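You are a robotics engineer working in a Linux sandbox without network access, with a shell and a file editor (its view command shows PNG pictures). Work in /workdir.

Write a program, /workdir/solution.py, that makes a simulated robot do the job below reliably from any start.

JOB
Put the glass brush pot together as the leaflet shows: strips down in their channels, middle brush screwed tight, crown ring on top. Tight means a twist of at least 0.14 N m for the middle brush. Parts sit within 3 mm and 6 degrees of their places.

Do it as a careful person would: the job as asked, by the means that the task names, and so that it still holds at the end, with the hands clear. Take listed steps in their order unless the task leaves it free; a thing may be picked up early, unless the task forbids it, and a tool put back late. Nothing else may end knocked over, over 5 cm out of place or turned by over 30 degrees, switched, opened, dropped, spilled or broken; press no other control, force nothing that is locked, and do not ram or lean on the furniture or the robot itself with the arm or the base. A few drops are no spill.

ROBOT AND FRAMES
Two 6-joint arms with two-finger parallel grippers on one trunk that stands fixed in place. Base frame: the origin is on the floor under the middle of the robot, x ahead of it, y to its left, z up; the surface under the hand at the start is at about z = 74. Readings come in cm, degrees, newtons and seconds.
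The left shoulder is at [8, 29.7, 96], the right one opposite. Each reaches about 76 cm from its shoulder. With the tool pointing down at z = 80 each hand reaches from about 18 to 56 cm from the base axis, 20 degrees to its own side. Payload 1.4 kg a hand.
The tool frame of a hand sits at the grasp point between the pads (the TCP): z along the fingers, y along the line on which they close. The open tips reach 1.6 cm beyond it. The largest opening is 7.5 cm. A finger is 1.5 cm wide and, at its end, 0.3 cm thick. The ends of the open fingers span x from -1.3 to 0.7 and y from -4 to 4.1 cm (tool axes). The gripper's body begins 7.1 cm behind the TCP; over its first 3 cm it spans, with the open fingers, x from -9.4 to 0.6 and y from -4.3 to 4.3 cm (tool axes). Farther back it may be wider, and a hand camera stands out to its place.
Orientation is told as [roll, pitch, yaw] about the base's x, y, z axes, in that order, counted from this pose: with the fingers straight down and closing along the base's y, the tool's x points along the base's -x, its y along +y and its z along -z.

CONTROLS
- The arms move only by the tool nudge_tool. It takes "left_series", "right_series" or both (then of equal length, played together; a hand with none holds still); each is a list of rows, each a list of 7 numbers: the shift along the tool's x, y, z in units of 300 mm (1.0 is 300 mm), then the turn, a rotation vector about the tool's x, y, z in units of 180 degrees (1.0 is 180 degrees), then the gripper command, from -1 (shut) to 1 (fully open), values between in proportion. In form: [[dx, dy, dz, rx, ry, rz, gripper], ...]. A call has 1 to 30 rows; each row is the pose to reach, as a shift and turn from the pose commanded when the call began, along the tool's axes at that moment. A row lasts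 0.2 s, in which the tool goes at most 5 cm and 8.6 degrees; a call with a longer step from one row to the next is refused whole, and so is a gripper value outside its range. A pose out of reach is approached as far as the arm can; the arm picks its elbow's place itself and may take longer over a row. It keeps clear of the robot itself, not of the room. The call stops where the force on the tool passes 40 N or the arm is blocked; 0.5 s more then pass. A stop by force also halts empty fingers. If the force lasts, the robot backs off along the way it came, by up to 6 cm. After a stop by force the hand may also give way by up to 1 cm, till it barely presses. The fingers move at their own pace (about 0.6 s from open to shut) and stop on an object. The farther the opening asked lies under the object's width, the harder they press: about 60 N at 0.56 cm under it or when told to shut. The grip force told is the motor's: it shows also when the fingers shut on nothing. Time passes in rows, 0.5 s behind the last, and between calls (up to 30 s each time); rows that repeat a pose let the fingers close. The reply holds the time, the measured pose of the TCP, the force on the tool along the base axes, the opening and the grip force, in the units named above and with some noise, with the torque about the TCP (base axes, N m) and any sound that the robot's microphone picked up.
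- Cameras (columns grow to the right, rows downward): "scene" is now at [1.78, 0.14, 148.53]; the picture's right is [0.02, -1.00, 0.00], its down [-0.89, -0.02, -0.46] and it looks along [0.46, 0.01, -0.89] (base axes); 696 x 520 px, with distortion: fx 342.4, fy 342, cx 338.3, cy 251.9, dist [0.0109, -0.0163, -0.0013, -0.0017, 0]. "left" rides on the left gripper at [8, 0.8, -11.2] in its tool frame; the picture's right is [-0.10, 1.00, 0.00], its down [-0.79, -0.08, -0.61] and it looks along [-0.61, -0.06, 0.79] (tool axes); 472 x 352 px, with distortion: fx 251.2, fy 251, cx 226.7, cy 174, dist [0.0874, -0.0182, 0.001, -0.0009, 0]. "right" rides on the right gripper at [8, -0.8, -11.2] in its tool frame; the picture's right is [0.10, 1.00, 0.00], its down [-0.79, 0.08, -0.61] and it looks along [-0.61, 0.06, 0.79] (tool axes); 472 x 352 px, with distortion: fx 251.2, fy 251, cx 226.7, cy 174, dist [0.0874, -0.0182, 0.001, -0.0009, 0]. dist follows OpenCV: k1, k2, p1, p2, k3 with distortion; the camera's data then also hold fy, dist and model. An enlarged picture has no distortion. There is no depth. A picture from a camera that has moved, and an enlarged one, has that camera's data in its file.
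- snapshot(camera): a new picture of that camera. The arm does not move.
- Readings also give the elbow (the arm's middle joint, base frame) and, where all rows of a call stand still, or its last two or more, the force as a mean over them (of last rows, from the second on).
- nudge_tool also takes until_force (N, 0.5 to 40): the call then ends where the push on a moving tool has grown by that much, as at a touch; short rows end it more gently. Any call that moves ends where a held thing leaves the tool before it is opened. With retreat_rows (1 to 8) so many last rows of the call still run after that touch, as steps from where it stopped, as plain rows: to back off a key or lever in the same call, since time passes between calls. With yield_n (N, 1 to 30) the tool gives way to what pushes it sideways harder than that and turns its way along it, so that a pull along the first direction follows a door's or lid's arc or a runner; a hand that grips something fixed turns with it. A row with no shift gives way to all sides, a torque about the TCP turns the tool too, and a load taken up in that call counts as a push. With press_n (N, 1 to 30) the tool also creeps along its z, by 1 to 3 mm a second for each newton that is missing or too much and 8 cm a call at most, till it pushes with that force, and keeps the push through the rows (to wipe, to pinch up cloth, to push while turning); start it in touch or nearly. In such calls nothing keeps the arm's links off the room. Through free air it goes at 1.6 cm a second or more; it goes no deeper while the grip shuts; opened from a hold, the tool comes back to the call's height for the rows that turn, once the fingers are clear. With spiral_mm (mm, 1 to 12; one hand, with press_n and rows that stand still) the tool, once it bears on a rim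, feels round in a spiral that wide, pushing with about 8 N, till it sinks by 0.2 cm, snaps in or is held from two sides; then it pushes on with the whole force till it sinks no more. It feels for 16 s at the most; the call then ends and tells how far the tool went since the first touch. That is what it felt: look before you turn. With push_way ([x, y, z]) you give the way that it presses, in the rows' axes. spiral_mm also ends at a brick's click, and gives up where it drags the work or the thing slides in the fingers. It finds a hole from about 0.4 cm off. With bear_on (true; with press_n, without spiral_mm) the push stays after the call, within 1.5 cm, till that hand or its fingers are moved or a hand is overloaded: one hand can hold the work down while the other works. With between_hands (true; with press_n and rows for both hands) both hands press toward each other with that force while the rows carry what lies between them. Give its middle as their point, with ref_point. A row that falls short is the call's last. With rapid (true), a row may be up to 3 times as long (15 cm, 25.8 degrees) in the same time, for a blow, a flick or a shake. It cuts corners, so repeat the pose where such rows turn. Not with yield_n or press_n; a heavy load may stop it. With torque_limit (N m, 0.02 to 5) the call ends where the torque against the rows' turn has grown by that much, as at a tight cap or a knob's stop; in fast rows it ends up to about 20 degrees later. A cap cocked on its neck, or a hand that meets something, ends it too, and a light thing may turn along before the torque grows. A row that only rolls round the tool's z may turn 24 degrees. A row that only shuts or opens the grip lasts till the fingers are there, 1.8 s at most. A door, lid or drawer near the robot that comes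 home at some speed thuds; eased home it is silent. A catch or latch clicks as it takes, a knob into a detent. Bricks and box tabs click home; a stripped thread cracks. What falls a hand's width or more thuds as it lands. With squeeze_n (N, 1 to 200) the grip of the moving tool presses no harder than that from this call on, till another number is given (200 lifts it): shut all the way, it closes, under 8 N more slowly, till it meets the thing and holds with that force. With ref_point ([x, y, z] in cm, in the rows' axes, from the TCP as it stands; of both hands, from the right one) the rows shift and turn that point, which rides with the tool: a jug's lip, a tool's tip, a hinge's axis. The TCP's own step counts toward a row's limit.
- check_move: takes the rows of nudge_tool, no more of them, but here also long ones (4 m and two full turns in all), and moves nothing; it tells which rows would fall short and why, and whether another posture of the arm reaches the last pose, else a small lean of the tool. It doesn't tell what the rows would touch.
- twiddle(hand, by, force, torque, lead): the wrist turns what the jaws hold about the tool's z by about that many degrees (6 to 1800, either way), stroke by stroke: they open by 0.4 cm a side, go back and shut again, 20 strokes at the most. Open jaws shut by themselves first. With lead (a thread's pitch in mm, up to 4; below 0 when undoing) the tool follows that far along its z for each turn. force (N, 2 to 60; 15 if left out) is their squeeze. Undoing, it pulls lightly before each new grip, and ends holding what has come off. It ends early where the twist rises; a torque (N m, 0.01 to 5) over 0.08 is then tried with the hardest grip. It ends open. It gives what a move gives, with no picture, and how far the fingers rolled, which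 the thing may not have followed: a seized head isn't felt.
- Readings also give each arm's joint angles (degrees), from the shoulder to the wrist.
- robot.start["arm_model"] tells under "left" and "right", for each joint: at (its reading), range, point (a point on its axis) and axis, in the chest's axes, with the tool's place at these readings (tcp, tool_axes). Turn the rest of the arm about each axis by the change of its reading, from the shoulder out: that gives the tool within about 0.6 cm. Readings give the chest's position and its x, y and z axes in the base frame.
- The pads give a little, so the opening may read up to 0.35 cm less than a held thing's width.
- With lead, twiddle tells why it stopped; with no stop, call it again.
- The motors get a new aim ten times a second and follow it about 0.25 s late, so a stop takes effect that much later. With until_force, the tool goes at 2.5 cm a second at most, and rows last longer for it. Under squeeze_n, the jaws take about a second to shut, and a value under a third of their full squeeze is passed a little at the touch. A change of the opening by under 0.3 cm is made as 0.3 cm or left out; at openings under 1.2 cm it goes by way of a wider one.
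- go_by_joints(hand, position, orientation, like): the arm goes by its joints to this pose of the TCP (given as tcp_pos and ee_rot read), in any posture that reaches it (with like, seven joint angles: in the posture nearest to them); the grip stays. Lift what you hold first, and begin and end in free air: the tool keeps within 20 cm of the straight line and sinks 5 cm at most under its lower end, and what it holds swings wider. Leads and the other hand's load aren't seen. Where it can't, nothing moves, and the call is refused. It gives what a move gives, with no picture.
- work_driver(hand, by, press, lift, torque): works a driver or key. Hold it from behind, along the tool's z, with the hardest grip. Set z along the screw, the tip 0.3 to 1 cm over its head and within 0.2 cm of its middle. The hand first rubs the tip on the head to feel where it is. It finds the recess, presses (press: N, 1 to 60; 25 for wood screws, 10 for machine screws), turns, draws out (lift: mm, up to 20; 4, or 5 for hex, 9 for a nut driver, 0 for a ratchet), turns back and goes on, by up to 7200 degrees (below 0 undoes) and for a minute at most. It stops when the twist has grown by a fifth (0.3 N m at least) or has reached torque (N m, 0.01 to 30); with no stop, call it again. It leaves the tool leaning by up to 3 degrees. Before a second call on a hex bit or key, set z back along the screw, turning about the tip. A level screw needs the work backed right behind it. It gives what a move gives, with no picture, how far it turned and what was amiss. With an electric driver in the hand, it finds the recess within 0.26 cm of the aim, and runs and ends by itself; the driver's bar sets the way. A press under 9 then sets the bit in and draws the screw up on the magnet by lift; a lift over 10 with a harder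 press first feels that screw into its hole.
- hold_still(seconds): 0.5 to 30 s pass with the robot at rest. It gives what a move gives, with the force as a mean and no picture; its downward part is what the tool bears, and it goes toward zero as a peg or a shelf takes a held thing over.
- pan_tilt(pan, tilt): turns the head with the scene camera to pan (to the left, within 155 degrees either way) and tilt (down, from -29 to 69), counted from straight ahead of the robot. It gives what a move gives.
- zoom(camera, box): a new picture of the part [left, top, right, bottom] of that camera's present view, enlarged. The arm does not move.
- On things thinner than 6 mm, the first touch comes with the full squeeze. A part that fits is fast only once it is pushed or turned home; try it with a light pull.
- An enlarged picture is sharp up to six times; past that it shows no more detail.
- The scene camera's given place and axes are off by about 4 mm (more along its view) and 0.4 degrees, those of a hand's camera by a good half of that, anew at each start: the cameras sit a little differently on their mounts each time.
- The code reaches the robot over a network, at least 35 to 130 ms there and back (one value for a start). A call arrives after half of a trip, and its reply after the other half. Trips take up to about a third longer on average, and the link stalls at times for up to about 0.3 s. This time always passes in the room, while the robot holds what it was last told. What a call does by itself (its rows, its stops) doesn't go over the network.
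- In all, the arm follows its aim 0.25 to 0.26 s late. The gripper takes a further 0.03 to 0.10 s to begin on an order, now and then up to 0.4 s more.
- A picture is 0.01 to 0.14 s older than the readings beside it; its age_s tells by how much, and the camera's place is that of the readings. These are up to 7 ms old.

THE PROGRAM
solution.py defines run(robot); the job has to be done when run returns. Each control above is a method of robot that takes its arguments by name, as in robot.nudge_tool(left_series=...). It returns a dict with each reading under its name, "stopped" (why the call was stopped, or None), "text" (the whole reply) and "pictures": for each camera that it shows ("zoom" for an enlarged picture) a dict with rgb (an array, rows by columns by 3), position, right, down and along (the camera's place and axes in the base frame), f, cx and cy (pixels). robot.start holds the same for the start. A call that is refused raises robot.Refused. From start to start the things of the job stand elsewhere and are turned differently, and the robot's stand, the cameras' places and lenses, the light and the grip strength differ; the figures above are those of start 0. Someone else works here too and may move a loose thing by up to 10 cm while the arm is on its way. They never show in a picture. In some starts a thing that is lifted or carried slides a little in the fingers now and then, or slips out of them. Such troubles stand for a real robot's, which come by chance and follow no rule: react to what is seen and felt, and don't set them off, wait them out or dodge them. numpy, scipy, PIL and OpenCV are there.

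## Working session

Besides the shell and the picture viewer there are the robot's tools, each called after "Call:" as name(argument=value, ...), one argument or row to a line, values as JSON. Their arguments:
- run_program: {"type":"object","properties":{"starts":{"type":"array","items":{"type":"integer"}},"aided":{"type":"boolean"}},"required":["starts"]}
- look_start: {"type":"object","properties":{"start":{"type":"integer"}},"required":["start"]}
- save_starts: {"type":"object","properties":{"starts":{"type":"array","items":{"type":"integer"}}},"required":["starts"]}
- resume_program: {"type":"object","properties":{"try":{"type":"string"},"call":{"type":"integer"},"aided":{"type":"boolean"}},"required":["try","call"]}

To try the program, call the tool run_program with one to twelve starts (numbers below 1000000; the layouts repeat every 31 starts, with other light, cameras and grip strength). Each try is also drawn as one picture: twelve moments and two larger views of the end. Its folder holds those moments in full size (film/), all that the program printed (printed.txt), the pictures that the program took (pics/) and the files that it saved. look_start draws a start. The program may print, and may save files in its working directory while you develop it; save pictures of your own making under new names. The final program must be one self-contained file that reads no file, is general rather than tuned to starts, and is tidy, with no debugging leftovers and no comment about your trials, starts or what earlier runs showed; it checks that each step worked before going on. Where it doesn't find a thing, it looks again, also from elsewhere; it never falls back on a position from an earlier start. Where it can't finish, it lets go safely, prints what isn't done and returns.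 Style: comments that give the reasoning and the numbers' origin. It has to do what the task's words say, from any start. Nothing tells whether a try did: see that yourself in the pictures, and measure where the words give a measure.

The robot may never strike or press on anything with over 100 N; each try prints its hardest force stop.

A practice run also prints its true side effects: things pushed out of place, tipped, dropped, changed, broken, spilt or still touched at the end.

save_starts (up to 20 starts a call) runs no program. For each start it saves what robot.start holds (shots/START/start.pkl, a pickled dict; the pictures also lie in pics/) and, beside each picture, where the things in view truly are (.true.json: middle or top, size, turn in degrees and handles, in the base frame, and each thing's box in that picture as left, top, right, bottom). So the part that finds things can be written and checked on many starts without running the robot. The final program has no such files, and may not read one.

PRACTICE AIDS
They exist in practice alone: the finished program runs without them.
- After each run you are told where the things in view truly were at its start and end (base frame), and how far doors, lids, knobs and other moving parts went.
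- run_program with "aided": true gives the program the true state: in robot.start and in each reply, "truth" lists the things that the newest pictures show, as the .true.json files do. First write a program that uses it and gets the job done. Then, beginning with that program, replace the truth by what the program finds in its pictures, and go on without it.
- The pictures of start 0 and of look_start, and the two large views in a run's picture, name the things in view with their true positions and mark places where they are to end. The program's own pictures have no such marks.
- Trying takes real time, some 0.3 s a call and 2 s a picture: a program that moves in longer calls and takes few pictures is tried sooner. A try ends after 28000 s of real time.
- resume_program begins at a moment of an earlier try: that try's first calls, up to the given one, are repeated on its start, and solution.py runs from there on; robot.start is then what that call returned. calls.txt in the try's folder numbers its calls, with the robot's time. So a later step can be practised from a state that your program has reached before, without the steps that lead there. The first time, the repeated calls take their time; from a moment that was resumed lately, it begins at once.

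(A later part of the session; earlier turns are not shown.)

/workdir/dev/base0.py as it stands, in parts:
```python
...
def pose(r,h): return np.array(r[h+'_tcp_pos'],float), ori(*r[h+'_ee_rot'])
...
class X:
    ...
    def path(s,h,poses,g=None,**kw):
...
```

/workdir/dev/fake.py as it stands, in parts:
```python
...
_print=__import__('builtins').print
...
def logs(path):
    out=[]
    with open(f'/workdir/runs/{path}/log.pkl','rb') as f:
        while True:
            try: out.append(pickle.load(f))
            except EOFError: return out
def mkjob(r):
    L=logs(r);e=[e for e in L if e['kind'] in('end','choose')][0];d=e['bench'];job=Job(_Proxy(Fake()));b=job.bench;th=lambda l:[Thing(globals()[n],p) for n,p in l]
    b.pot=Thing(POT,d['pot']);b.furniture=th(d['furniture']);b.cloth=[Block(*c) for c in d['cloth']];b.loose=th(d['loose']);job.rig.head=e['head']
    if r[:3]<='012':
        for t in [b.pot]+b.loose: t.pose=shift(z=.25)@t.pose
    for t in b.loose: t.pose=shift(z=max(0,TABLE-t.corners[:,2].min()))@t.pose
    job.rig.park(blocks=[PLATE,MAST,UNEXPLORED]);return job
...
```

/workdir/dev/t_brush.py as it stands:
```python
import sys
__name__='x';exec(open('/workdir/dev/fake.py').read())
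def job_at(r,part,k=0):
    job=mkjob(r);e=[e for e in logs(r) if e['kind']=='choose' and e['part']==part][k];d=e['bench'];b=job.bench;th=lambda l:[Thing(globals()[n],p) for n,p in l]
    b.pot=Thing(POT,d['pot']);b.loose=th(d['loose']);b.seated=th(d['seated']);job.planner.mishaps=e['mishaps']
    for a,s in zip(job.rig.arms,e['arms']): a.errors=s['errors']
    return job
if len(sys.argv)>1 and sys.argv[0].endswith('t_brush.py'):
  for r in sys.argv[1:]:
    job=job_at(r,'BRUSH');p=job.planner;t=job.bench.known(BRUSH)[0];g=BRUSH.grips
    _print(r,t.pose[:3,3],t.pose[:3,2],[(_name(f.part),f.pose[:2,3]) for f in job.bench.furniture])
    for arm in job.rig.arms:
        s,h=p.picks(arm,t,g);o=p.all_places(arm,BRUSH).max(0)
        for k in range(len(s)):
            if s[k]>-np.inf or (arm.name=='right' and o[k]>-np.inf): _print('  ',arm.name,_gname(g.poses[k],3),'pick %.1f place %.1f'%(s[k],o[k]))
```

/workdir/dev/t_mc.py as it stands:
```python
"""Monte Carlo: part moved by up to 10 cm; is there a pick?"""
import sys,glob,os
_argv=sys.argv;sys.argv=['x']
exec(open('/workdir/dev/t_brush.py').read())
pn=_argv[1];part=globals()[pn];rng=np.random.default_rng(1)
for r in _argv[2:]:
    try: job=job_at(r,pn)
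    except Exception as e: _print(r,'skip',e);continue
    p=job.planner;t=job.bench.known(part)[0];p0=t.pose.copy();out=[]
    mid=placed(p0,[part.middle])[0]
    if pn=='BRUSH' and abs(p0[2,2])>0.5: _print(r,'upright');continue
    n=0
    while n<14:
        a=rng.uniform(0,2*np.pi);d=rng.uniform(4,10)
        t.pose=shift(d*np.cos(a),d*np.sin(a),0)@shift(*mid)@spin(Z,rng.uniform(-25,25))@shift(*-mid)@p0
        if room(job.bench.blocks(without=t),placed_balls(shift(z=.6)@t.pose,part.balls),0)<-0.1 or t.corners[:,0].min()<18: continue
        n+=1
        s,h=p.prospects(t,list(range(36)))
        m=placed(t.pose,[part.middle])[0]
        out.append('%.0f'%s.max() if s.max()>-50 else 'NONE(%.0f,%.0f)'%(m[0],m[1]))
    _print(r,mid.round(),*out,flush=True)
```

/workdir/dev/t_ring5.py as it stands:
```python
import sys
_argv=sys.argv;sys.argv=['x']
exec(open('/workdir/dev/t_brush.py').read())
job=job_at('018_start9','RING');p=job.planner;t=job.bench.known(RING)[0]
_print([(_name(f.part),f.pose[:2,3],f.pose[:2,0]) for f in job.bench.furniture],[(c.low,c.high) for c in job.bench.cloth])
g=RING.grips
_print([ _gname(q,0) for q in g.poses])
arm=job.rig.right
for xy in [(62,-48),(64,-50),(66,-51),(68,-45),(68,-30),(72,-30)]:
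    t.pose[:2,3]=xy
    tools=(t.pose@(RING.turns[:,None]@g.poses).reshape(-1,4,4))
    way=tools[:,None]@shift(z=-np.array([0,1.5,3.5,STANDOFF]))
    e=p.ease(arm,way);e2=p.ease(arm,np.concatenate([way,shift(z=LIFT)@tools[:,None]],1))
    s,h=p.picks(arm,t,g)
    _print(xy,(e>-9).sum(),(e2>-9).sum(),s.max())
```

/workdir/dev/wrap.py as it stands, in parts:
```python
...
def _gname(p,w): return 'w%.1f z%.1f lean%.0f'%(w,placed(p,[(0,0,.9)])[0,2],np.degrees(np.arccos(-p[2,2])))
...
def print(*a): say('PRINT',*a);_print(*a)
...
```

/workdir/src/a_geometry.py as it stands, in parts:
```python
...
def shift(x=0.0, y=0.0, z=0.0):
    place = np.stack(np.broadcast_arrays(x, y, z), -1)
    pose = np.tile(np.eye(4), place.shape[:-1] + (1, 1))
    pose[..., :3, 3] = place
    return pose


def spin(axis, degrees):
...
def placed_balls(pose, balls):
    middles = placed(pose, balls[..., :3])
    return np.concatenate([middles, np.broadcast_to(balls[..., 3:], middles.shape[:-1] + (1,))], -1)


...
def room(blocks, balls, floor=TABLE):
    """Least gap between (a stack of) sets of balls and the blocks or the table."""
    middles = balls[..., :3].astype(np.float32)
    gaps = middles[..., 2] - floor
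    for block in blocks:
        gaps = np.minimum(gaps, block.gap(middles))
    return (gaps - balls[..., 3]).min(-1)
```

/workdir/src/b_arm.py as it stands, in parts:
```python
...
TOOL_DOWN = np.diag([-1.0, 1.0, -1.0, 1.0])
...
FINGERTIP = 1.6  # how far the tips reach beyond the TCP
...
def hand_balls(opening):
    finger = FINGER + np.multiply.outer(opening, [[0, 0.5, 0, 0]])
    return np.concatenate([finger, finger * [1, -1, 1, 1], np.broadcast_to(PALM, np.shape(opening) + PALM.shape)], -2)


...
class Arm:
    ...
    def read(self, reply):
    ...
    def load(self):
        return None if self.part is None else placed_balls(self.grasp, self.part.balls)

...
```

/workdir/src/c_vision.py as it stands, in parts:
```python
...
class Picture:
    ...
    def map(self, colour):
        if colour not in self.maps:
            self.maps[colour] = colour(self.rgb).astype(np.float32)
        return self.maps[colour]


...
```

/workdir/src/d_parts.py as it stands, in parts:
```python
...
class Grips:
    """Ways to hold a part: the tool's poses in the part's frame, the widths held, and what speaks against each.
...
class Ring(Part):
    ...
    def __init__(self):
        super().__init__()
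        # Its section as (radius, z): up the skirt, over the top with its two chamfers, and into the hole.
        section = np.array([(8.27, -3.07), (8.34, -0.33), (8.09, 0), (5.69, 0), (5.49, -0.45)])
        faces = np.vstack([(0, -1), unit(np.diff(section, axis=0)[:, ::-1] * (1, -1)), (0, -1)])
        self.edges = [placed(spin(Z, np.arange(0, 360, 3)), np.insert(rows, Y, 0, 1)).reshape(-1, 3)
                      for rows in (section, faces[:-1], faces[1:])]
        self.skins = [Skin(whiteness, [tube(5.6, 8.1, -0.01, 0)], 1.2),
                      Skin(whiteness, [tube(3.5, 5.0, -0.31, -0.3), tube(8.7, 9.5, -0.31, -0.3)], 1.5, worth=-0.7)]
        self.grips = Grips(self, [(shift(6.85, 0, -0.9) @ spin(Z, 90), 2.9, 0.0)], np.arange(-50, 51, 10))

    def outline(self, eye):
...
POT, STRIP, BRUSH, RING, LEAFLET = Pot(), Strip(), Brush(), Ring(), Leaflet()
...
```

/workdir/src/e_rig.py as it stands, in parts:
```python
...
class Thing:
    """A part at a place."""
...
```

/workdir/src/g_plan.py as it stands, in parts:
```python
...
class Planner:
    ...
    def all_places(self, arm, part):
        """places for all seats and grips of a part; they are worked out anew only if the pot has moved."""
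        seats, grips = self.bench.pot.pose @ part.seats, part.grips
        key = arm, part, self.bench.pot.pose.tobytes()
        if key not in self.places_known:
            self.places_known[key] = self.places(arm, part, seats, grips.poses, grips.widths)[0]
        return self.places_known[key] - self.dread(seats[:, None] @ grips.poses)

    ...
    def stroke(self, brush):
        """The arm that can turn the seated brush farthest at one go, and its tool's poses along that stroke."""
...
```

```bash
cd /workdir && cat /tmp/b.txt | tail -n +8; cat src/c_vision.py
```

```text
018_start5 [ 31. -29.  77.] 10 6 11 11 11 10 11 10 11 11 11 11 8 10
018_start9 [ 39. -25.  77.] 8 10 10 9 6 -4 5 9 9 10 6 10 8 7
019_start15 [ 27. -26.  77.] 11 7 11 11 10 11 11 10 11 11 10 11 11 7

# ---------------------------------------------------------------- pictures and model fitting

def camera_pose(data):
    axes = Rotation.from_matrix(np.array([data["right"], data["down"], data["along"]]).T).as_matrix()
    return frame(axes, data["position"])


def white_balance(rgb):
    """Factors that take out a camera's colour cast: most of the room is grey."""
    pixels = np.reshape(rgb, (-1, 3)).astype(float)
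    grey = pixels.mean(1, keepdims=True)
    plain = (np.ptp(pixels, axis=1) < 0.25 * grey[:, 0]) & (grey[:, 0] > 50) & (grey[:, 0] < 235)
    return np.median(grey[plain] / pixels[plain], 0) if plain.sum() > 100 else np.ones(3)


class Picture:
    """An enlarged (hence undistorted) picture, with the camera's best known pose."""

    def __init__(self, data, pose, balance, blockers):
        self.rgb = cv2.GaussianBlur(np.float32(data["rgb"] * balance), (0, 0), 0.7)
        self.focal, self.centre = data["f"], np.array([data["cx"], data["cy"]])
        self.size = np.array(self.rgb.shape[1::-1])
        self.pose = pose
        self.blockers = blockers  # balls of the robot that may stand in the view
        self.lowest = 0.0         # what lies lower counts as hidden
        self.joints = self.play = None
        self.maps = {}

    @property
    def eye(self):
        return self.pose[:3, 3]

    def project(self, points):
        local = (points - self.eye) @ self.pose[:3, :3]
        return local[..., :2] / np.maximum(local[..., 2:], 1e-3) * self.focal + self.centre

    def rays(self, pixels):
        flat = (np.asarray(pixels, float) - self.centre) / self.focal
        return np.concatenate([flat, np.ones_like(flat[..., :1])], -1) @ self.pose[:3, :3].T

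    def at_height(self, pixels, z):
        rays = self.rays(pixels)
        return self.eye + rays * (z - self.eye[2]) / np.minimum(rays[..., 2:], -1e-3)

    def scale(self, point):
        """Pixels per cm at that point."""
        return self.focal / max((point - self.eye) @ self.pose[:3, 2], 3.0)

    def shows(self, points):
        pixels = self.project(points)
        inside = ((pixels > 3) & (pixels < self.size - 4)).all(-1)
        return inside & (points[:, Z] > self.lowest) & ~blocked(self.eye, points, self.blockers)

    def hidden(self):
        """The pixels that the robot covers."""
        mask = np.zeros(self.rgb.shape[:2], np.uint8)
        for ball in self.blockers:
            if (ball[:3] - self.eye) @ self.pose[:3, 2] > ball[3] + 1.5:
                centre = np.clip(self.project(ball[:3]), -1e4, 1e4).astype(int)
                cv2.circle(mask, tuple(centre.tolist()), int(ball[3] * self.scale(ball[:3])), 1, -1)
        return mask > 0

    def map(self, colour):
        if colour not in self.maps:
            self.maps[colour] = colour(self.rgb).astype(np.float32)
        return self.maps[colour]


def blocked(eye, points, balls):
    """Which points do the balls hide from the eye?"""
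    reach = length(points - eye)[:, None]
    middles = balls[:, :3] - eye
    along = (points - eye) / reach @ middles.T
    aside = (middles ** 2).sum(1) - along ** 2
    return ((aside < balls[:, 3] ** 2) & (along > balls[:, 3] + 1.5) & (along < reach)).any(1)


def sample(image, pixels):
    pixels = pixels.astype(np.float32)
    return cv2.remap(image, pixels[..., 0], pixels[..., 1], cv2.INTER_LINEAR, borderMode=cv2.BORDER_REPLICATE)


def ramp(values, low, high):
    return np.clip((values - low) / (high - low), 0, 1)


# Colour maps, 0 to 1. They are ratios, so shade and exposure matter little; the lower ends lie
# above what the brown trays and the grey table reach under a colour cast.

def redness(rgb):
    red, green = rgb[..., 0], np.maximum(rgb[..., 1], rgb[..., 2])
    glossy = ramp(red - green, 42, 75) * (rgb[..., 1] < 1.25 * rgb[..., 2])
    return np.maximum(ramp((red - green) / (red + green + 20), 0.17, 0.40), glossy)


def tealness(rgb):
    green = np.minimum(rgb[..., 1], rgb[..., 2] * 1.15)
    return ramp((green - rgb[..., 0]) / (green + rgb[..., 0] + 20), 0.08, 0.2) * (rgb[..., 2] < 1.35 * rgb[..., 1])


def brownness(rgb):
    red, green, blue = np.moveaxis(rgb, -1, 0)
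    return ramp((red - blue) / (red + blue + 10), 0.10, 0.17) * (1 - redness(rgb)) * (red > 1.15 * green)


def yellowness(rgb):
    yellow = np.minimum(rgb[..., 0], rgb[..., 1] * 1.25)
    return ramp((yellow - rgb[..., 2]) / (yellow + rgb[..., 2] + 30), 0.2, 0.36)


def blueness(rgb):
    return ramp((rgb[..., 2] - rgb[..., 0]) / (rgb[..., 2] + rgb[..., 0] + 20), 0.12, 0.25) * (
        rgb[..., 2] > 1.2 * rgb[..., 1])


def blackness(rgb):
    return ramp(rgb.max(-1), 75, 35)


def bushiness(rgb):
    """Black, with the gaps between the middle brush's tufts filled: about 10 px in an enlarged picture of it."""
    return cv2.morphologyEx(blackness(rgb), cv2.MORPH_CLOSE, cv2.getStructuringElement(cv2.MORPH_ELLIPSE, (19, 19)))


def brightness(rgb):
    return rgb.min(-1) / 255


def whiteness(rgb):
    return ramp(rgb.min(-1), 140, 190)


def bristliness(rgb):
    """White bristles on a light table differ from it only by their fine light and dark lines."""
    grey = rgb.mean(-1)
    plain = ramp(np.ptp(rgb, axis=-1) / (grey + 20), 0.3, 0.2)
    lines = abs(grey - cv2.GaussianBlur(grey, (0, 0), 1.6)) / (grey + 30) * cv2.erode(plain, np.ones((5, 5)))
    lines = cv2.GaussianBlur(lines, (0, 0), 2.5)
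    grain = np.percentile(lines[plain > 0.9], 25) if (plain > 0.9).any() else 0
    return ramp(lines - 1.5 * grain, 0.002, 0.013) * plain


def lit_teal(rgb):
    """The pot's top faces catch more light than its walls."""
    return tealness(rgb) * rgb[..., 1] / 200


class Solid:
    """A convex body that knows its outline as seen from any side."""

    def __init__(self, corners, spacing=0.25):
        self.corners = np.array(corners, float)
        planes = ConvexHull(self.corners).equations
        self.planes = planes[np.unique(planes.round(4) + 0.0, axis=0, return_index=True)[1]]
        touches = abs(self.corners @ self.planes[:, :3].T + self.planes[:, 3]) < 1e-3
        marks = []
        for i, j in zip(*np.triu_indices(len(self.corners), 1)):
            faces = np.flatnonzero(touches[i] & touches[j])
            if len(faces) == 2:
                edge = self.corners[j] - self.corners[i]
                count = max(1, round(length(edge) / spacing))
                marks += [(self.corners[i] + edge * (k + 0.5) / count, unit(edge), faces) for k in range(count)]
        self.points, self.tangents, self.faces = map(np.array, zip(*marks))

    def outline(self, eye):
        """Points on the outline, and there the direction out of the body, square to the sight line."""
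        facing = self.planes[:, :3] @ eye + self.planes[:, 3] > 0
        on = facing[self.faces[:, 0]] != facing[self.faces[:, 1]]
        points = self.points[on]
        outward = unit(np.cross(self.tangents[on], points - eye))
        outward *= np.sign((outward * (points - self.corners.mean(0))).sum(1))[:, None]
        return points, outward

    def entry(self, eye, points):
        """Where sight lines enter the body (0 at the eye, 1 at the point); infinite if they miss it."""
        rate = (points - eye) @ self.planes[:, :3].T
        when = -(self.planes[:, :3] @ eye + self.planes[:, 3]) / np.where(abs(rate) < 1e-9, 1e-9, rate)
        enter, leave = np.where(rate < 0, when, -np.inf).max(1), np.where(rate >= 0, when, np.inf).min(1)
        return np.where(enter < leave, enter, np.inf)


def joint_outline(eye, solids, screens=()):
    """The outline of several solids of one colour, less what other solids screen."""
    found = []
    for solid in solids:
        points, outward = solid.outline(eye)
        keep = np.ones(len(points), bool)
        for other in solids:
            if other is not solid:
                keep &= np.isinf(other.entry(eye, points + 0.1 * outward))
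        for screen in screens:
            keep &= screen.entry(eye, points - 0.08 * outward) > 1
        found.append((points[keep], outward[keep]))
    return [np.vstack(column) for column in zip(*found)]


def find_edges(picture, colour, pixels, normals, reach):
    """Along each normal, where the colour map drops within reach (px), and whether it does at all."""
    step = max(reach / 12, 0.5)
    offsets = np.arange(-int(reach / step) - 3, int(reach / step) + 4) * step
    spots = pixels[:, None] + offsets[:, None] * normals[:, None]
    profile = sample(picture.map(colour), spots)
    drop = profile[:, :-4] - profile[:, 4:]
    offsets, rows = offsets[2:-2], np.arange(len(pixels))
    window = np.exp(-0.5 * (offsets / reach) ** 2)
    best = (drop * window).argmax(1)
    found = drop[rows, best] > 0.1
    if step < 1 and colour is not bushiness:
        # The maps aren't linear in a blurred edge's mix, so the raw colours give the exact place.
        rgb = sample(picture.rgb, spots)
        drop = length(rgb[:, 1:-3] - rgb[:, 3:-1])
        best = np.where(abs(offsets - offsets[best][:, None]) <= 1.5, drop, -1).argmax(1)
    best = np.clip(best, 1, len(offsets) - 2)
    before, peak, after = (drop[rows, best + k] for k in (-1, 0, 1))
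    between = np.clip(0.5 * (before - after) / np.minimum(before - 2 * peak + after, -1e-6), -0.5, 0.5)
    return offsets[best] + between * step, found


class Fit:
    """A model's pose and its covariance; per picture, where it is seen and how many edge points bear it out."""

    def __init__(self, pose, covariance, seen, tried, met):
        self.pose, self.covariance, self.seen, self.counts = pose, covariance, seen, met
        self.tried, self.count, self.share = tried.sum(), met.sum(), met.sum() / max(tried.sum(), 1)


def match_edges(model, picture, pose, reach):
    """For each colour of the model's outline: its points, the nearest edges, their normals, and how they count."""
    for colour, points, outward in model.outline(placed(inverse(pose), [picture.eye])[0]):
        shown = picture.shows(placed(pose, points))
        if not shown.any():
            continue
        points, outward, world = points[shown], outward[shown] @ pose[:3, :3].T, placed(pose, points[shown])
        pixels = picture.project(world)
        # The outward direction is square to the edge in space, but not quite so in the picture.
        tangent = np.cross(outward, unit(world - picture.eye))
        normals = unit((picture.project(world + 0.01 * tangent) - pixels)[:, ::-1] * [1, -1])
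        normals *= np.sign((normals * (picture.project(world + 0.01 * outward) - pixels)).sum(1))[:, None]
        span = max(reach * picture.scale(world.mean(0)), 2.5)
        offsets, found = find_edges(picture, colour, pixels, normals, span)
        yield points, pixels + normals * offsets[:, None], normals, found, span


def fit(model, pictures, expected, covariance, reach, start=None, slack=0.01):
    """Pull a model onto the edges in the pictures, looking within reach (cm) at first and its grain at last.

    Each camera after the first may stand about slack (cm) off its given place.
    """
    pose = expected if start is None else start
    offsets = np.zeros((len(pictures), 3))
    prior = block_diag(np.linalg.inv(covariance), 1e4 * np.eye(3), np.eye(offsets.size - 3) / slack ** 2)
    for reach in [reach * 0.65 ** k for k in range(12) if reach * 0.65 ** k > model.grain] + [model.grain] * 2:
        matches = [(index, *match) for index, picture in enumerate(pictures)
                   for match in match_edges(model, picture, shift(*offsets[index]) @ pose, reach)]
        for _ in range(2):
            information, slope = prior.copy(), prior @ np.r_[to_twist(inverse(expected) @ pose), offsets.ravel()]
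            tried, met = np.zeros((2, len(pictures)))
            for index, points, targets, normals, found, span in matches:
                picture, seen = pictures[index], shift(*offsets[index]) @ pose
                local = placed(inverse(picture.pose) @ seen, points)
                miss = ((picture.project(placed(seen, points)) - targets) * normals).sum(1)
                pull = np.c_[normals, -(normals * local[:, :2]).sum(1) / local[:, 2]]
                pull = pull * picture.focal / local[:, 2:] @ picture.pose[:3, :3].T
                jacobian = np.c_[pull @ pose[:3, :3], np.cross(points, pull @ pose[:3, :3]),
                                 np.kron(np.eye(len(pictures))[index], pull)]
                # Cauchy weights; neighbours on one edge err alike, so six count as one.
                weight = found / (miss ** 2 + (span / 5) ** 2) / 6
                information += jacobian.T @ (jacobian * weight[:, None])
                slope += jacobian.T @ (weight * miss)
                tried[index] += len(points)
                met[index] += (found & (abs(miss) < 0.45 * span)).sum()
            step = -np.linalg.solve(information, slope)
            pose, offsets = pose @ from_twist(step[:6]), offsets + step[6:].reshape(-1, 3)
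    return Fit(pose, np.linalg.inv(information)[:6, :6], shift(*offsets.T) @ pose, tried, met)


def search(model, pictures, expected, covariance, reach, tries, good):
    """Fit from the expected pose, then from others within its spread, until a share of good is borne out."""
    draws = np.random.default_rng(0).multivariate_normal(np.zeros(6), covariance, tries)
    draws[0] = 0
    best = None
    for draw in draws:
        found = fit(model, pictures, expected, covariance, reach, expected @ from_twist(draw))
        if best is None or found.share * found.count > best.share * best.count:
            best = found
        if best.share >= good and best.count >= 40:
            break
    return best


class Skin:
    """A part's surface in one colour; the screen is a box of the part that may hide some of it."""

    def __init__(self, colour, blocks, spacing, worth=1.0, screen=None):
        self.colour, self.worth, self.screen = colour, worth, screen
        self.points, self.areas = (np.vstack(column).astype(np.float32)
                                   for column in zip(*(block.patches(spacing) for block in blocks)))
        self.area = length(self.areas).sum()


class Evidence:
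    """What some pictures say for and against a part's being somewhere.

    unknown holds, per picture, the pixels that other things cover and that say nothing.
    """

    def __init__(self, part, pictures, unknown):
        self.part, self.pictures, self.unknown = part, pictures, unknown
        self.random = np.random.default_rng(0)
        self.gains = {}

    def gain(self, index, skin, blur):
        """Per pixel, what it is worth if the skin lies there. Blurred, it draws a search from farther off."""
        if (index, skin, blur) not in self.gains:
            picture = self.pictures[index]
            gain = np.where(self.unknown[index], -0.15, 2 * picture.map(skin.colour) - 1).astype(np.float32)
            gain[[0, -1]] = gain[:, [0, -1]] = -0.15
            if blur:
                middle = picture.at_height(picture.size / 2, TABLE)
                gain = cv2.GaussianBlur(gain, (0, 0), max(blur * picture.scale(middle), 1)) + 0.3
            self.gains[index, skin, blur] = gain
        return self.gains[index, skin, blur]

    def likeness_in(self, index, poses, blur=0):
        """For each pose, the square cm that have the colour they should have, less those that haven't."""
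        picture, total = self.pictures[index], 0
        eyes = placed(inverse(poses), [picture.eye]).astype(np.float32)
        for skin in self.part.skins:
            sights = eyes - skin.points
            area = np.maximum(np.einsum("...i,...i", sights, skin.areas), 0) / length(eyes)
            if skin.screen is not None:
                area *= ~skin.screen.hides(skin.points, sights)
            local = placed((inverse(picture.pose) @ poses).astype(np.float32), skin.points)
            pixels = local[..., :2] / np.maximum(local[..., 2:], 1) * picture.focal + picture.centre
            total = total + skin.worth * (area * sample(self.gain(index, skin, blur), pixels)).sum(-1)
        return total

    def likeness(self, poses, blur=0):
        return np.mean([self.likeness_in(index, poses, blur) for index in range(len(self.pictures))], 0)

    def climb(self, poses, climbers, vary):
        """The better ones of many poses climb by ever smaller random steps; gives them with the best first."""
        poses = poses[np.argsort(-self.likeness(poses, 0.2))[:climbers]]
        for step in range(16):
            trials = np.concatenate([poses[:, None], vary(np.repeat(poses[:, None], 13, 1), 0.88 ** step)], 1)
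            scores = self.likeness(trials.reshape(-1, 4, 4), 0.2 if step < 7 else 0).reshape(len(poses), -1)
            order = np.argsort(-scores.max(1))
            poses = trials[order, scores.argmax(1)[order]]
        return poses

    def hunt(self, where, floor, seeds=3000, climbers=50):
        """Likely poses of a part that rests on a floor: seeds are thrown on its colour, and climb."""
        part, picture, skin, random = self.part, self.pictures[0], self.part.skins[0], self.random
        rows, columns = np.nonzero((picture.map(skin.colour) > 0.5) & where & ~self.unknown[0])
        if len(rows) < 10:
            return []
        poses = spin(Z, random.uniform(*part.headings, seeds)) @ random.choice(part.rests, seeds)
        poses[:, 2, 3] = floor - placed(poses, part.corners)[..., 2].min(-1)
        anchors = placed(poses, random.choice(skin.points, seeds)[:, None])[:, 0]
        poses[:, :3, 3] += picture.at_height(random.choice(np.c_[columns, rows], seeds), anchors[:, 2:]) - anchors

        def vary(poses, size):
            shape = poses.shape[:2] + (6,)
            twists = random.normal(size=shape) * (random.random(shape) < 0.5) * part.strides * size
            poses = poses @ shift(*part.middle) @ from_twist(twists) @ shift(*-part.middle)
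            # One picture can't tell the depth, so the part is slid along the sight line till it
            # rests on the floor. Two can, and it need only stay above the floor.
            height = placed(poses, part.corners)[..., 2].min(-1) - floor
            drop = height if len(self.pictures) == 1 else np.minimum(height + 0.3, 0)
            sights = placed(poses, [part.middle])[..., 0, :] - picture.eye
            poses[..., :3, 3] -= sights * (drop / sights[..., 2])[..., None]
            return poses

        return list(self.climb(poses, climbers, vary))

    def around(self, expected, covariance):
        """Likely poses of a part whose pose is known within a spread."""
        def vary(poses, size):
            return poses @ from_twist(0.3 * size * self.random.multivariate_normal(np.zeros(6), covariance, poses.shape[:-2]))

        return list(self.climb(vary(np.tile(expected, (600, 1, 1)), 4), 12, vary))

    def judge(self, poses, covariance, slack, expected=None):
        """Fit the outline from the best few poses that differ, and take what edges and colours bear out best."""
        part, starts = self.part, []
        for pose in poses:
            if len(starts) < 5 and all(part.apart(pose, start) > 1.0 for start in starts):
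                starts.append(pose)
        if expected is None:
            starts += [start @ twin for start in starts[:2] for twin in part.twins]
        fits = [fit(part, self.pictures, start if expected is None else expected, covariance, 0.5, start, slack)
                for start in starts]
        for found in fits:
            found.likeness = np.mean([self.likeness_in(index, seen[None]) for index, seen in enumerate(found.seen)])
            found.merit = found.likeness + 0.2 * found.share * found.count / len(self.pictures)
        return max(fits, key=lambda found: found.merit)


def shadow(picture, bodies, margin=0):
    """The pixels that convex bodies, each given by its corners, cover."""
    mask = np.zeros(picture.rgb.shape[:2], np.uint8)
    for corners in bodies:
        if ((corners - picture.eye) @ picture.pose[:3, 2]).min() > 3:
            pixels = np.clip(picture.project(corners), -1e4, 1e4)
            cv2.fillConvexPoly(mask, cv2.convexHull(pixels.round().astype(np.int32)), 1)
    return cv2.dilate(mask, np.ones((2 * margin + 1,) * 2)) > 0
```

```bash
cd /workdir && cat runs/01[6789]_start*/trace.txt runs/020_start*/trace.txt | grep '   !' | sed -E 's/^\[[^]]*\] +//; s/[0-9]+(\.[0-9]+)?/N/g' | cut -c1-200 | sort | uniq -c | sort -rn | head -20; cat > dev/t_torque.py <<'E'
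import sys,glob,os
_argv=sys.argv;sys.argv=['x']
exec(open('/workdir/dev/t_brush.py').read())
for d in sorted(glob.glob('/workdir/runs/'+_argv[1]+'_start*')):
    r=os.path.basename(d)
    if not os.path.exists(d+'/log.pkl'): continue
    S=[e for e in logs(r) if e['kind']=='send'];out=[]
    for i,e in enumerate(S):
        if 'torque_limit' in e['options']:
            out.append('%.2f>%.2f%s'%(S[i-1]['torque'][2],e['torque'][2],'!' if e['stopped'] else ''))
    _print(r,len(out),*out[-5:])
E
./py dev/t_torque.py 019; ./py dev/t_torque.py 020
```

```text
     26 ! nudge_tool stopped in row N (right hand): the torque grew by the amount asked; the commanded pose is now the measured one 
      5 ! nudge_tool stopped in row N (right hand): the held thing left the tool; the commanded pose is now the measured one 
      5 ! nudge_tool stopped in row N (left hand): the held thing left the tool; the commanded pose is now the measured one 
      4 ! nudge_tool stopped in row N (left hand): the torque grew by the amount asked; the commanded pose is now the measured one 
      1 ! nudge_tool stopped in row N (left hand): the force on the tool passed its limit at N N (the readings are from after the stop); the commanded pose is now the measured one 
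019_start15 10 -0.02>0.10 0.00>0.09 -0.03>0.05 0.02>0.21 0.00>-0.07!
019_start17 10 -0.08>0.09 -0.03>0.07 0.03>0.05 0.11>0.24 -0.04>-0.06!
019_start18 10 -0.06>0.05 0.00>0.09 -0.02>0.14 -0.04>0.17 -0.12>0.01!
019_start19 0
019_start20 10 -0.01>0.11 -0.03>0.06 0.00>0.07 -0.04>0.29 0.00>-0.12!
019_start31 10 -0.02>0.03 0.01>0.03 0.03>0.03 -0.05>0.26 -0.04>-0.08!
019_start33 10 -0.02>0.11 0.00>0.06 -0.04>0.05 0.02>0.24 -0.20>-0.05!
019_start37 11 0.00>0.14 -0.01>0.10 0.00>0.17 0.00>-0.02! -0.07>-0.15!
019_start38 10 0.02>0.07 -0.04>0.09 -0.01>-0.02 -0.01>0.25 -0.04>-0.11!
019_start45 10 -0.03>0.09 0.02>-0.01 -0.03>0.02 -0.04>0.31 0.03>-0.15!
019_start47 10 0.02>0.04 -0.02>0.02 0.03>0.06 0.02>0.31 -0.05>-0.12!
019_start8 10 -0.01>0.00 -0.10>0.04 0.05>0.10 0.00>0.16 0.02>-0.09!
020_start19 10 -0.02>0.09 0.01>0.04 0.04>0.01 -0.01>0.24 -0.01>-0.17!
020_start50 10 -0.01>0.10 -0.03>0.08 0.00>0.12 -0.02>0.18 -0.01>-0.17!
```

```bash
cd /workdir && pkill -f t_mc.py; cat /tmp/b.txt | tail -n +11; cat > dev/t_potmap.py <<'E'
import sys
_argv=sys.argv;sys.argv=['x']
exec(open('/workdir/dev/t_brush.py').read())
job=mkjob('019_start31');p=job.planner;b=job.bench;b.loose=[];b.cloth=[];b.furniture=[]
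rng=np.random.default_rng(0)
for x in map(float,_argv[1].split(',')):
  for y in (-28,-18,-8,0,10):
    b.pot=Thing(POT,shift(x,y,87)@spin(Z,rng.uniform(0,60)));b.seated=[]
    s=np.array([p.all_places(a,STRIP).max(1) for a in job.rig.arms]).max(0)
    b.seated=[Thing(STRIP,q) for q in b.pot.pose@STRIP.seats]
    br=[p.all_places(a,BRUSH).max() for a in job.rig.arms]
    t=Thing(BRUSH,b.pot.pose@BRUSH.seats[0]);b.seated.append(t)
    try: a,tools=p.stroke(t);st=(a.name,len(tools)-1)
    except Setback: st=None
    rg=[p.all_places(a,RING).max() for a in job.rig.arms]
    _print(x,y,'strips',s.round(1),'brush',np.round(br,1),st,'ring',np.round(rg,1),flush=True)
E
(./py dev/t_potmap.py 30,36,60 > /tmp/p1.txt 2>&1 &); ./py dev/t_potmap.py 64,67,70 > /tmp/p2.txt 2>&1; sleep 20; cat /tmp/p1.txt /tmp/p2.txt
```

```text
019_start17 [ 52. -29.  77.] 9 9 9 8 8 9 9 9 9 9 8 9 9 9
019_start18 [ 48. -34.  77.] 11 -4 -4 -4 -4 -4 -4 11 -4 -4 -4 10 8 -4
019_start19 [ 26. -21.  77.] -4 7 -10 3 -6 -12 -11 8 1 NONE(27,-13) 9 5 -10 -12
019_start20 [ 30. -33.  77.] 11 10 10 11 11 11 11 11 11 11 11 11 11 11
019_start31 [ 26. -22.  77.] 11 10 10 2 11 11 11 11 8 11 11 11 11 11
30.0 -28 strips [3.  3.  3.  2.6 3.  3. ] brush [3. 3.] ('right', 12) ring [-inf   3.]
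30.0 -18 strips [3. 3. 3. 3. 3. 3.] brush [3. 3.] ('right', 12) ring [3. 3.]
30.0 -8 strips [3. 3. 3. 3. 3. 3.] brush [3. 3.] ('right', 12) ring [3. 3.]
30.0 0 strips [3. 3. 3. 3. 3. 3.] brush [3. 3.] ('left', 12) ring [3. 3.]
30.0 10 strips [3. 3. 3. 3. 3. 3.] brush [3. 3.] ('left', 12) ring [3. 3.]
36.0 -28 strips [3. 3. 3. 3. 3. 3.] brush [3. 3.] ('right', 12) ring [-inf   3.]
36.0 -18 strips [3. 3. 3. 3. 3. 3.] brush [3. 3.] ('right', 12) ring [2.7 3. ]
36.0 -8 strips [3. 3. 3. 3. 3. 3.] brush [3. 3.] ('right', 12) ring [3. 3.]
36.0 0 strips [3. 3. 3. 3. 3. 3.] brush [3. 3.] ('left', 12) ring [3. 3.]
36.0 10 strips [3. 3. 3. 3. 3. 3.] brush [3. 3.] ('left', 12) ring [3. 3.]
60.0 -28 strips [3.  3.  3.  3.  3.  1.8] brush [-inf   3.] ('right', 12) ring [-inf   3.]
60.0 -18 strips [1.8 2.6 3.  3.  3.  3. ] brush [2.6 3. ] ('right', 12) ring [-inf   3.]
60.0 -8 strips [3.  3.  3.  3.  3.  0.5] brush [3. 3.] ('right', 12) ring [-inf   2.]
60.0 0 strips [-0.8  3.   3.   3.   3.   3. ] brush [3. 3.] ('left', 12) ring [-inf -inf]
60.0 10 strips [3.  2.7 3.  3.  3.  1.6] brush [3. 3.] ('left', 12) ring [ 2.3 -inf]
64.0 -28 strips [0.5 3.  2.6 3.  3.  0.1] brush [-inf   3.] ('right', 12) ring [-inf  2.1]
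64.0 -18 strips [1. 2. 3. 3. 3. 3.] brush [1.7 3. ] ('right', 12) ring [-inf  1.4]
64.0 -8 strips [-2.  3.  3.  3.  3.  3.] brush [3. 3.] ('right', 12) ring [-inf -inf]
64.0 0 strips [-inf  3.   3.   2.1  3.   3. ] brush [3. 3.] ('right', 9) ring [-inf -inf]
64.0 10 strips [ 3.   3.   3.   3.   3.  -0.5] brush [3. 3.] ('left', 12) ring [-inf -inf]
67.0 -28 strips [ 2.5  3.   3.   3.   3.  -0.1] brush [-inf   3.] ('right', 12) ring [-inf -inf]
67.0 -18 strips [-inf  3.   3.   3.   3.  -0.2] brush [-inf   3.] ('right', 9) ring [-inf -inf]
67.0 -8 strips [ 2.1  3.   3.   3.   3.  -inf] brush [2.9 3. ] ('right', 9) ring [-inf -inf]
67.0 0 strips [1.7 2.  3.  3.  3.  0.5] brush [3. 3.] ('right', 9) ring [-inf -inf]
67.0 10 strips [ 3.   3.   3.   3.   2.6 -inf] brush [3.  2.5] ('left', 9) ring [-inf -inf]
70.0 -28 strips [ 0.8  3.   3.   3.   3.  -inf] brush [-inf   3.] ('right', 9) ring [-inf -inf]
70.0 -18 strips [-inf  0.6  3.   3.   2.5  3. ] brush [-inf   3.] ('right', 9) ring [-inf -inf]
70.0 -8 strips [ 1.6  3.   2.   3.   3.  -inf] brush [1.8 3. ] ('right', 9) ring [-inf -inf]
70.0 0 strips [-inf  2.6  3.   2.   3.   2.6] brush [2.7 3. ] ('left', 6) ring [-inf -inf]
70.0 10 strips [ 2.5  2.   3.   3.   2.5 -inf] brush [3.  1.2] ('left', 9) ring [-inf -inf]
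```

```bash
cd /workdir && cat > dev/t_moves.py <<'E'
"""Which things did 'someone' move, and how far? From the truth in the logs."""
import sys,glob,os,pickle,numpy as np
for d in sorted(glob.glob('/workdir/runs/0[12][0-9]_start*')):
    if not os.path.exists(d+'/log.pkl') or os.path.basename(d)<'014': continue
    last={};out=[]
    with open(d+'/log.pkl','rb') as f:
        while True:
            try: e=pickle.load(f)
            except EOFError: break
            for t in e.get('truth') or []:
                n=t['name']
                if n=='brush strip': continue
                c=np.array(t['centre'])
                if n in last and np.linalg.norm(c-last[n])>2 and abs(c[2]-last[n][2])<0.7 and (n in('brush pot',) or 'tray' in n or c[2]<77.5): out.append((e['n'],n,last[n][:2].round().tolist(),c[:2].round().tolist()))
                last[n]=c
    if out: print(os.path.basename(d),out)
E
./py dev/t_moves.py
```

```text
015_start12 [(245, 'brush pot', [59.0, -7.0], [57.0, -6.0]), (257, 'brush pot', [58.0, -6.0], [62.0, -8.0]), (270, 'brush pot', [62.0, -9.0], [54.0, -11.0]), (273, 'brush pot', [53.0, -11.0], [66.0, -15.0]), (274, 'brush pot', [66.0, -15.0], [64.0, -13.0])]
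015_start3 [(48, 'middle brush', [26.0, -27.0], [28.0, -21.0])]
018_start13 [(565, 'crown ring', [43.0, -56.0], [41.0, -55.0]), (567, 'crown ring', [40.0, -55.0], [36.0, -54.0])]
018_start8 [(12, 'brush pot', [46.0, -13.0], [50.0, -18.0])]
019_start15 [(422, 'middle brush', [26.0, -26.0], [29.0, -27.0]), (454, 'middle brush', [30.0, -26.0], [28.0, -26.0])]
019_start33 [(70, 'brush pot', [52.0, -20.0], [56.0, -21.0]), (71, 'brush pot', [56.0, -21.0], [58.0, -22.0])]
019_start47 [(31, 'brush pot', [58.0, -6.0], [50.0, -8.0])]
```

```bash
cd /workdir && cat > /tmp/l.py <<'E'
import glob,json,os
for d in sorted(glob.glob('/workdir/shots/*'),key=lambda d:int(os.path.basename(d))):
    f=glob.glob(d+'/**/*scene.true.json',recursive=True)
    if not f: continue
    T=json.load(open(f[0]));T=T if isinstance(T,list) else T.get('things',T)
    g=lambda n:[[round(v) for v in t['centre'][:2]] for t in T if t['name']==n]
    print(os.path.basename(d),'pot',g('brush pot'),'ring',g('crown ring'),'brush',g('middle brush'),'tray',g('strip tray'))
E
./py /tmp/l.py; cat > dev/t_ring6.py <<'E'
import sys
_argv=sys.argv;sys.argv=['x']
exec(open('/workdir/dev/t_brush.py').read())
for lean in (20,30,40,50,60):
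  for flip in (0,180):
    for past in (.7,.35):
      best=[]
      for s in np.arange(-1.5,1.6,.25):
        for w in (2.9,3.0,3.1,3.2,3.3):
          pose=shift(8.3-w/2,s,-0.9)@spin(Z,90)@spin(Y,lean)@TOOL_DOWN@spin(Z,flip)@shift(.1,0,past-FINGERTIP)
          shut,wide=(room(RING.blocks,placed_balls(pose,hand_balls(w+m)),-np.inf) for m in(.3,2.))
          if shut>0 and wide>.35: best.append((w,round(float(s),2),round(float(shut),2),round(float(wide),2)))
      best.sort(key=lambda b:(b[0],-b[2]))
      _print(lean,flip,past,best[:2])
E
./py dev/t_ring6.py
```

```text
0 pot [[41, 2]] ring [[49, -35]] brush [[25, -22]] tray [[43, 27]]
1 pot [[52, -15]] ring [[54, -45]] brush [[32, -38]] tray []
2 pot [[52, -20]] ring [[49, -50]] brush [[37, -38]] tray [[48, 14]]
3 pot [[47, 1]] ring [[51, -27]] brush [[26, -27]] tray [[46, 32]]
4 pot [[40, -1]] ring [[40, -33]] brush [[43, -15]] tray [[40, 36]]
5 pot [[44, 0]] ring [[51, -45]] brush [[31, -28]] tray [[49, 26]]
6 pot [[43, -1]] ring [[54, -29]] brush [[32, -23]] tray [[48, 29]]
7 pot [[55, -1]] ring [[51, -33]] brush [[33, -18]] tray [[46, 34]]
8 pot [[46, -13]] ring [[47, -45]] brush [[33, -26]] tray [[43, 16]]
9 pot [[49, -6]] ring [[59, -46]] brush [[39, -25]] tray []
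10 pot [[46, -13]] ring [[46, -45]] brush [[26, -34]] tray [[42, 23]]
11 pot [[52, -6]] ring [[42, -42]] brush [[40, -24]] tray [[44, 24]]
12 pot [[60, -7]] ring [[58, -42]] brush [[37, -38]] tray [[55, 23]]
13 pot [[46, -14]] ring [[43, -56]] brush [[39, -34]] tray [[38, 14]]
14 pot [[50, -8]] ring [[54, -42]] brush [[42, -32]] tray [[53, 28]]
15 pot [[42, -12]] ring [[49, -42]] brush [[26, -26]] tray [[47, 26]]
16 pot [[58, -6]] ring [[55, -37]] brush [[44, -27]] tray [[54, 29]]
17 pot [[51, -15]] ring [[57, -49]] brush [[52, -30]] tray [[52, 18]]
18 pot [[57, -11]] ring [[52, -52]] brush [[48, -34]] tray [[56, 23]]
19 pot [[42, -6]] ring [[48, -36]] brush [[27, -21]] tray [[44, 29]]
20 pot [[50, -12]] ring [[60, -42]] brush [[30, -34]] tray [[48, 19]]
20 0 0.7 [(3.2, -1.25, 0.04, 0.57), (3.3, -1.25, 0.11, 0.61)]
20 0 0.35 [(3.1, -1.0, 0.07, 0.64), (3.1, -0.75, 0.0, 0.53)]
20 180 0.7 [(2.9, 0.0, 0.08, 0.87), (2.9, 0.25, 0.04, 0.84)]
20 180 0.35 [(2.9, -0.25, 0.06, 0.9), (2.9, 0.0, 0.06, 0.9)]
30 0 0.7 []
30 0 0.35 []
30 180 0.7 [(2.9, -0.25, 0.05, 0.88), (2.9, 0.0, 0.01, 0.82)]
30 180 0.35 [(2.9, -0.25, 0.08, 0.91), (2.9, -0.5, 0.04, 0.87)]
40 0 0.7 []
40 0 0.35 []
40 180 0.7 [(2.9, -0.5, 0.01, 0.85), (2.9, -0.25, 0.0, 0.83)]
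40 180 0.35 [(2.9, -0.5, 0.05, 0.86), (2.9, -0.25, 0.02, 0.79)]
50 0 0.7 []
50 0 0.35 []
50 180 0.7 [(2.9, -0.5, 0.01, 0.74), (3.0, -0.5, 0.09, 0.83)]
50 180 0.35 [(2.9, -0.75, 0.01, 0.82), (3.0, -0.75, 0.11, 0.9)]
60 0 0.7 []
60 0 0.35 []
60 180 0.7 [(3.1, -0.75, 0.09, 0.67), (3.1, -1.0, 0.08, 0.78)]
60 180 0.35 [(3.0, -1.0, 0.01, 0.68), (3.1, -1.0, 0.1, 0.75)]
```

```bash
cd /workdir && cat > /tmp/e.py <<'E'
from dev.ed import *
sub('d',"""        self.grips = Grips(self, [(shift(6.85, 0, -0.9) @ spin(Z, 90), 2.9, 0.0)], np.arange(-50, 51, 10))
""","""        # By its wall. Far out a hand has to lean a lot, and its inner finger then bears on a chord, off the tip.
        pinches = [(shift(8.3 - width / 2, along, -0.9) @ spin(Z, 90), width, cost)
                   for along, width, cost in ((0.0, 2.9, 0.0), (0.5, 3.0, 2.0), (-0.5, 3.0, 2.0))]
        self.grips = Grips(self, pinches, np.arange(-50, 51, 10))
""")
E
./py /tmp/e.py; cat > dev/t_potmap2.py <<'E'
import sys
_argv=sys.argv;sys.argv=['x']
exec(open('/workdir/dev/t_brush.py').read())
job=mkjob('019_start31');p=job.planner;b=job.bench;b.loose=[];b.cloth=[];b.furniture=[]
rng=np.random.default_rng(0)
_print(len(RING.grips.poses),[_gname(q,w) for q,w in zip(RING.grips.poses,RING.grips.widths)])
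for x in (55,58,60,62,64,67,70):
  out=[]
  for y in (-28,-18,-8,-4,0,4,10):
    b.pot=Thing(POT,shift(x,y,87)@spin(Z,rng.uniform(0,60)))
    b.seated=[Thing(STRIP,q) for q in b.pot.pose@STRIP.seats]+[Thing(BRUSH,b.pot.pose@BRUSH.seats[0])]
    s=p.all_places(job.rig.right,RING).max(0)-RING.grips.costs;k=s.argmax()
    out.append('%4.1f/%2.0f/%4.1f'%(s[k],np.degrees(np.arccos(-RING.grips.poses[k][2,2])),p.all_places(job.rig.left,RING).max()))
  _print(x,*out,flush=True)
E
./py dev/t_potmap2.py; ./py dev/t_ring5.py | tail -6; grep -n "TAKE.*RING" runs/019_start*/trace.txt | cut -c1-150
```

```text
44 ['w2.9 z-0.9 lean30', 'w2.9 z-0.6 lean30', 'w2.9 z-0.9 lean20', 'w2.9 z-0.6 lean20', 'w2.9 z-0.6 lean10', 'w2.9 z-0.6 lean10', 'w2.9 z-0.9 lean20', 'w2.9 z-0.6 lean20', 'w2.9 z-0.9 lean30', 'w2.9 z-0.6 lean30', 'w3.0 z-1.0 lean50', 'w3.0 z-0.8 lean50', 'w3.0 z-1.0 lean40', 'w3.0 z-0.7 lean40', 'w3.0 z-0.9 lean30', 'w3.0 z-0.6 lean30', 'w3.0 z-0.9 lean20', 'w3.0 z-0.6 lean20', 'w3.0 z-0.6 lean10', 'w3.0 z-0.5 lean10', 'w3.0 z-0.9 lean0', 'w3.0 z-0.6 lean0', 'w3.0 z-0.9 lean10', 'w3.0 z-0.6 lean10', 'w3.0 z-0.9 lean20', 'w3.0 z-0.6 lean20', 'w3.0 z-0.6 lean30', 'w3.0 z-0.6 lean30', 'w3.0 z-0.9 lean20', 'w3.0 z-0.6 lean20', 'w3.0 z-0.9 lean10', 'w3.0 z-0.6 lean10', 'w3.0 z-0.9 lean0', 'w3.0 z-0.6 lean0', 'w3.0 z-0.5 lean10', 'w3.0 z-0.6 lean10', 'w3.0 z-0.9 lean20', 'w3.0 z-0.6 lean20', 'w3.0 z-0.9 lean30', 'w3.0 z-0.6 lean30', 'w3.0 z-1.0 lean40', 'w3.0 z-0.7 lean40', 'w3.0 z-1.0 lean50', 'w3.0 z-0.8 lean50']
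55  3.0/30/-inf  3.0/30/-inf  3.0/30/ 3.0  3.0/30/ 3.0  2.4/30/ 3.0  1.1/30/ 3.0  1.0/50/ 3.0
58  3.0/30/-inf  3.0/30/-inf  2.8/30/ 2.9  2.1/30/ 3.0  1.0/50/ 3.0  1.0/50/ 3.0  0.4/50/ 3.0
60  3.0/30/-inf  3.0/30/-inf  2.0/30/ 2.3  1.0/50/ 3.0  1.0/50/ 3.0  1.0/50/ 3.0 -0.5/50/ 3.0
62  2.9/30/-inf  2.5/30/-inf  1.0/50/ 1.3  1.0/50/ 2.5  1.0/50/ 3.0  0.4/50/ 3.0 -inf/30/ 3.0
64  2.1/30/-inf  1.4/30/-inf  1.0/50/-inf  1.0/50/ 1.6  0.5/50/ 2.6 -0.5/50/ 3.0 -inf/30/ 3.0
67  1.0/50/-inf  1.0/50/-inf  0.7/50/-inf  0.0/50/-inf -1.2/50/ 1.0 -inf/30/ 2.1 -inf/30/ 3.0
70  1.0/50/-inf  0.6/50/-inf -0.9/50/-inf -inf/30/-inf -inf/30/-inf -inf/30/-inf -inf/30/ 1.7
(62, -48) 289 254 7.210736284445991
(64, -50) 162 140 6.191673645790559
(66, -51) 106 62 5.096985243253669
(68, -45) 93 64 5.091700332864674
(68, -30) 145 120 5.825929708503941
(72, -30) 51 40 5.038470629518402
runs/019_start15/trace.txt:309:[568 t791 r2115 c145] TAKE  right RING [ 49.96 -42.31  76.  ] w2.9 z-0.9 lean30 open 5.30 q [-26.  45.   4. -72.  17.  
runs/019_start17/trace.txt:254:[516 t798 r2082 c166] TAKE  right RING [ 56.87 -48.49  76.1 ] w2.9 z-0.9 lean30 open 5.30 q [-12.  58. -22. -64.  -9. -
runs/019_start18/trace.txt:277:[560 t842 r2194 c169] TAKE  right RING [ 52.75 -51.86  76.  ] w2.9 z-0.9 lean30 open 5.30 q [-15.  55. -16. -65. -17. -
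runs/019_start20/trace.txt:326:[606 t990 r2779 c327] TAKE  right RING [ 59.72 -41.94  75.94] w2.9 z-0.9 lean30 open 5.30 q [ -9.  57. -21. -40. -28. -
runs/019_start31/trace.txt:237:[482 t702 r1861 c132] TAKE  right RING [ 49.73 -35.58  75.99] w2.9 z-0.9 lean30 open 5.30 q [  2.  56. -19. -46. -27. -
runs/019_start33/trace.txt:272:[575 t817 r2162 c131] TAKE  right RING [ 49.99 -49.61  75.88] w2.9 z-0.9 lean30 open 5.30 q [-18.  42.   6. -48. -31. -
runs/019_start37/trace.txt:269:[550 t823 r2171 c163] TAKE  right RING [ 53.3  -29.09  75.84] w2.9 z-0.9 lean30 open 5.30 q [ 11.  54. -15. -60. -24. -
runs/019_start38/trace.txt:263:[529 t792 r2062 c150] TAKE  right RING [ 51.11 -33.08  75.98] w2.9 z-0.9 lean30 open 5.30 q [  4.  40.  10. -48. -30. -
runs/019_start45/trace.txt:266:[525 t764 r2050 c169] TAKE  right RING [ 54.17 -42.29  76.09] w2.9 z-0.9 lean30 open 5.30 q [ -3.  58. -22. -57. -22. -
runs/019_start47/trace.txt:285:[565 t832 r2166 c167] TAKE  right RING [ 54.62 -37.37  76.03] w2.9 z-0.9 lean30 open 5.30 q [-14.  43.   5. -54.  30.  
runs/019_start8/trace.txt:242:[478 t731 r1915 c142] TAKE  right RING [ 47.41 -44.74  75.92] w2.9 z-0.9 lean30 open 5.30 q [-24.  35.  21. -60.  29.  7
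```

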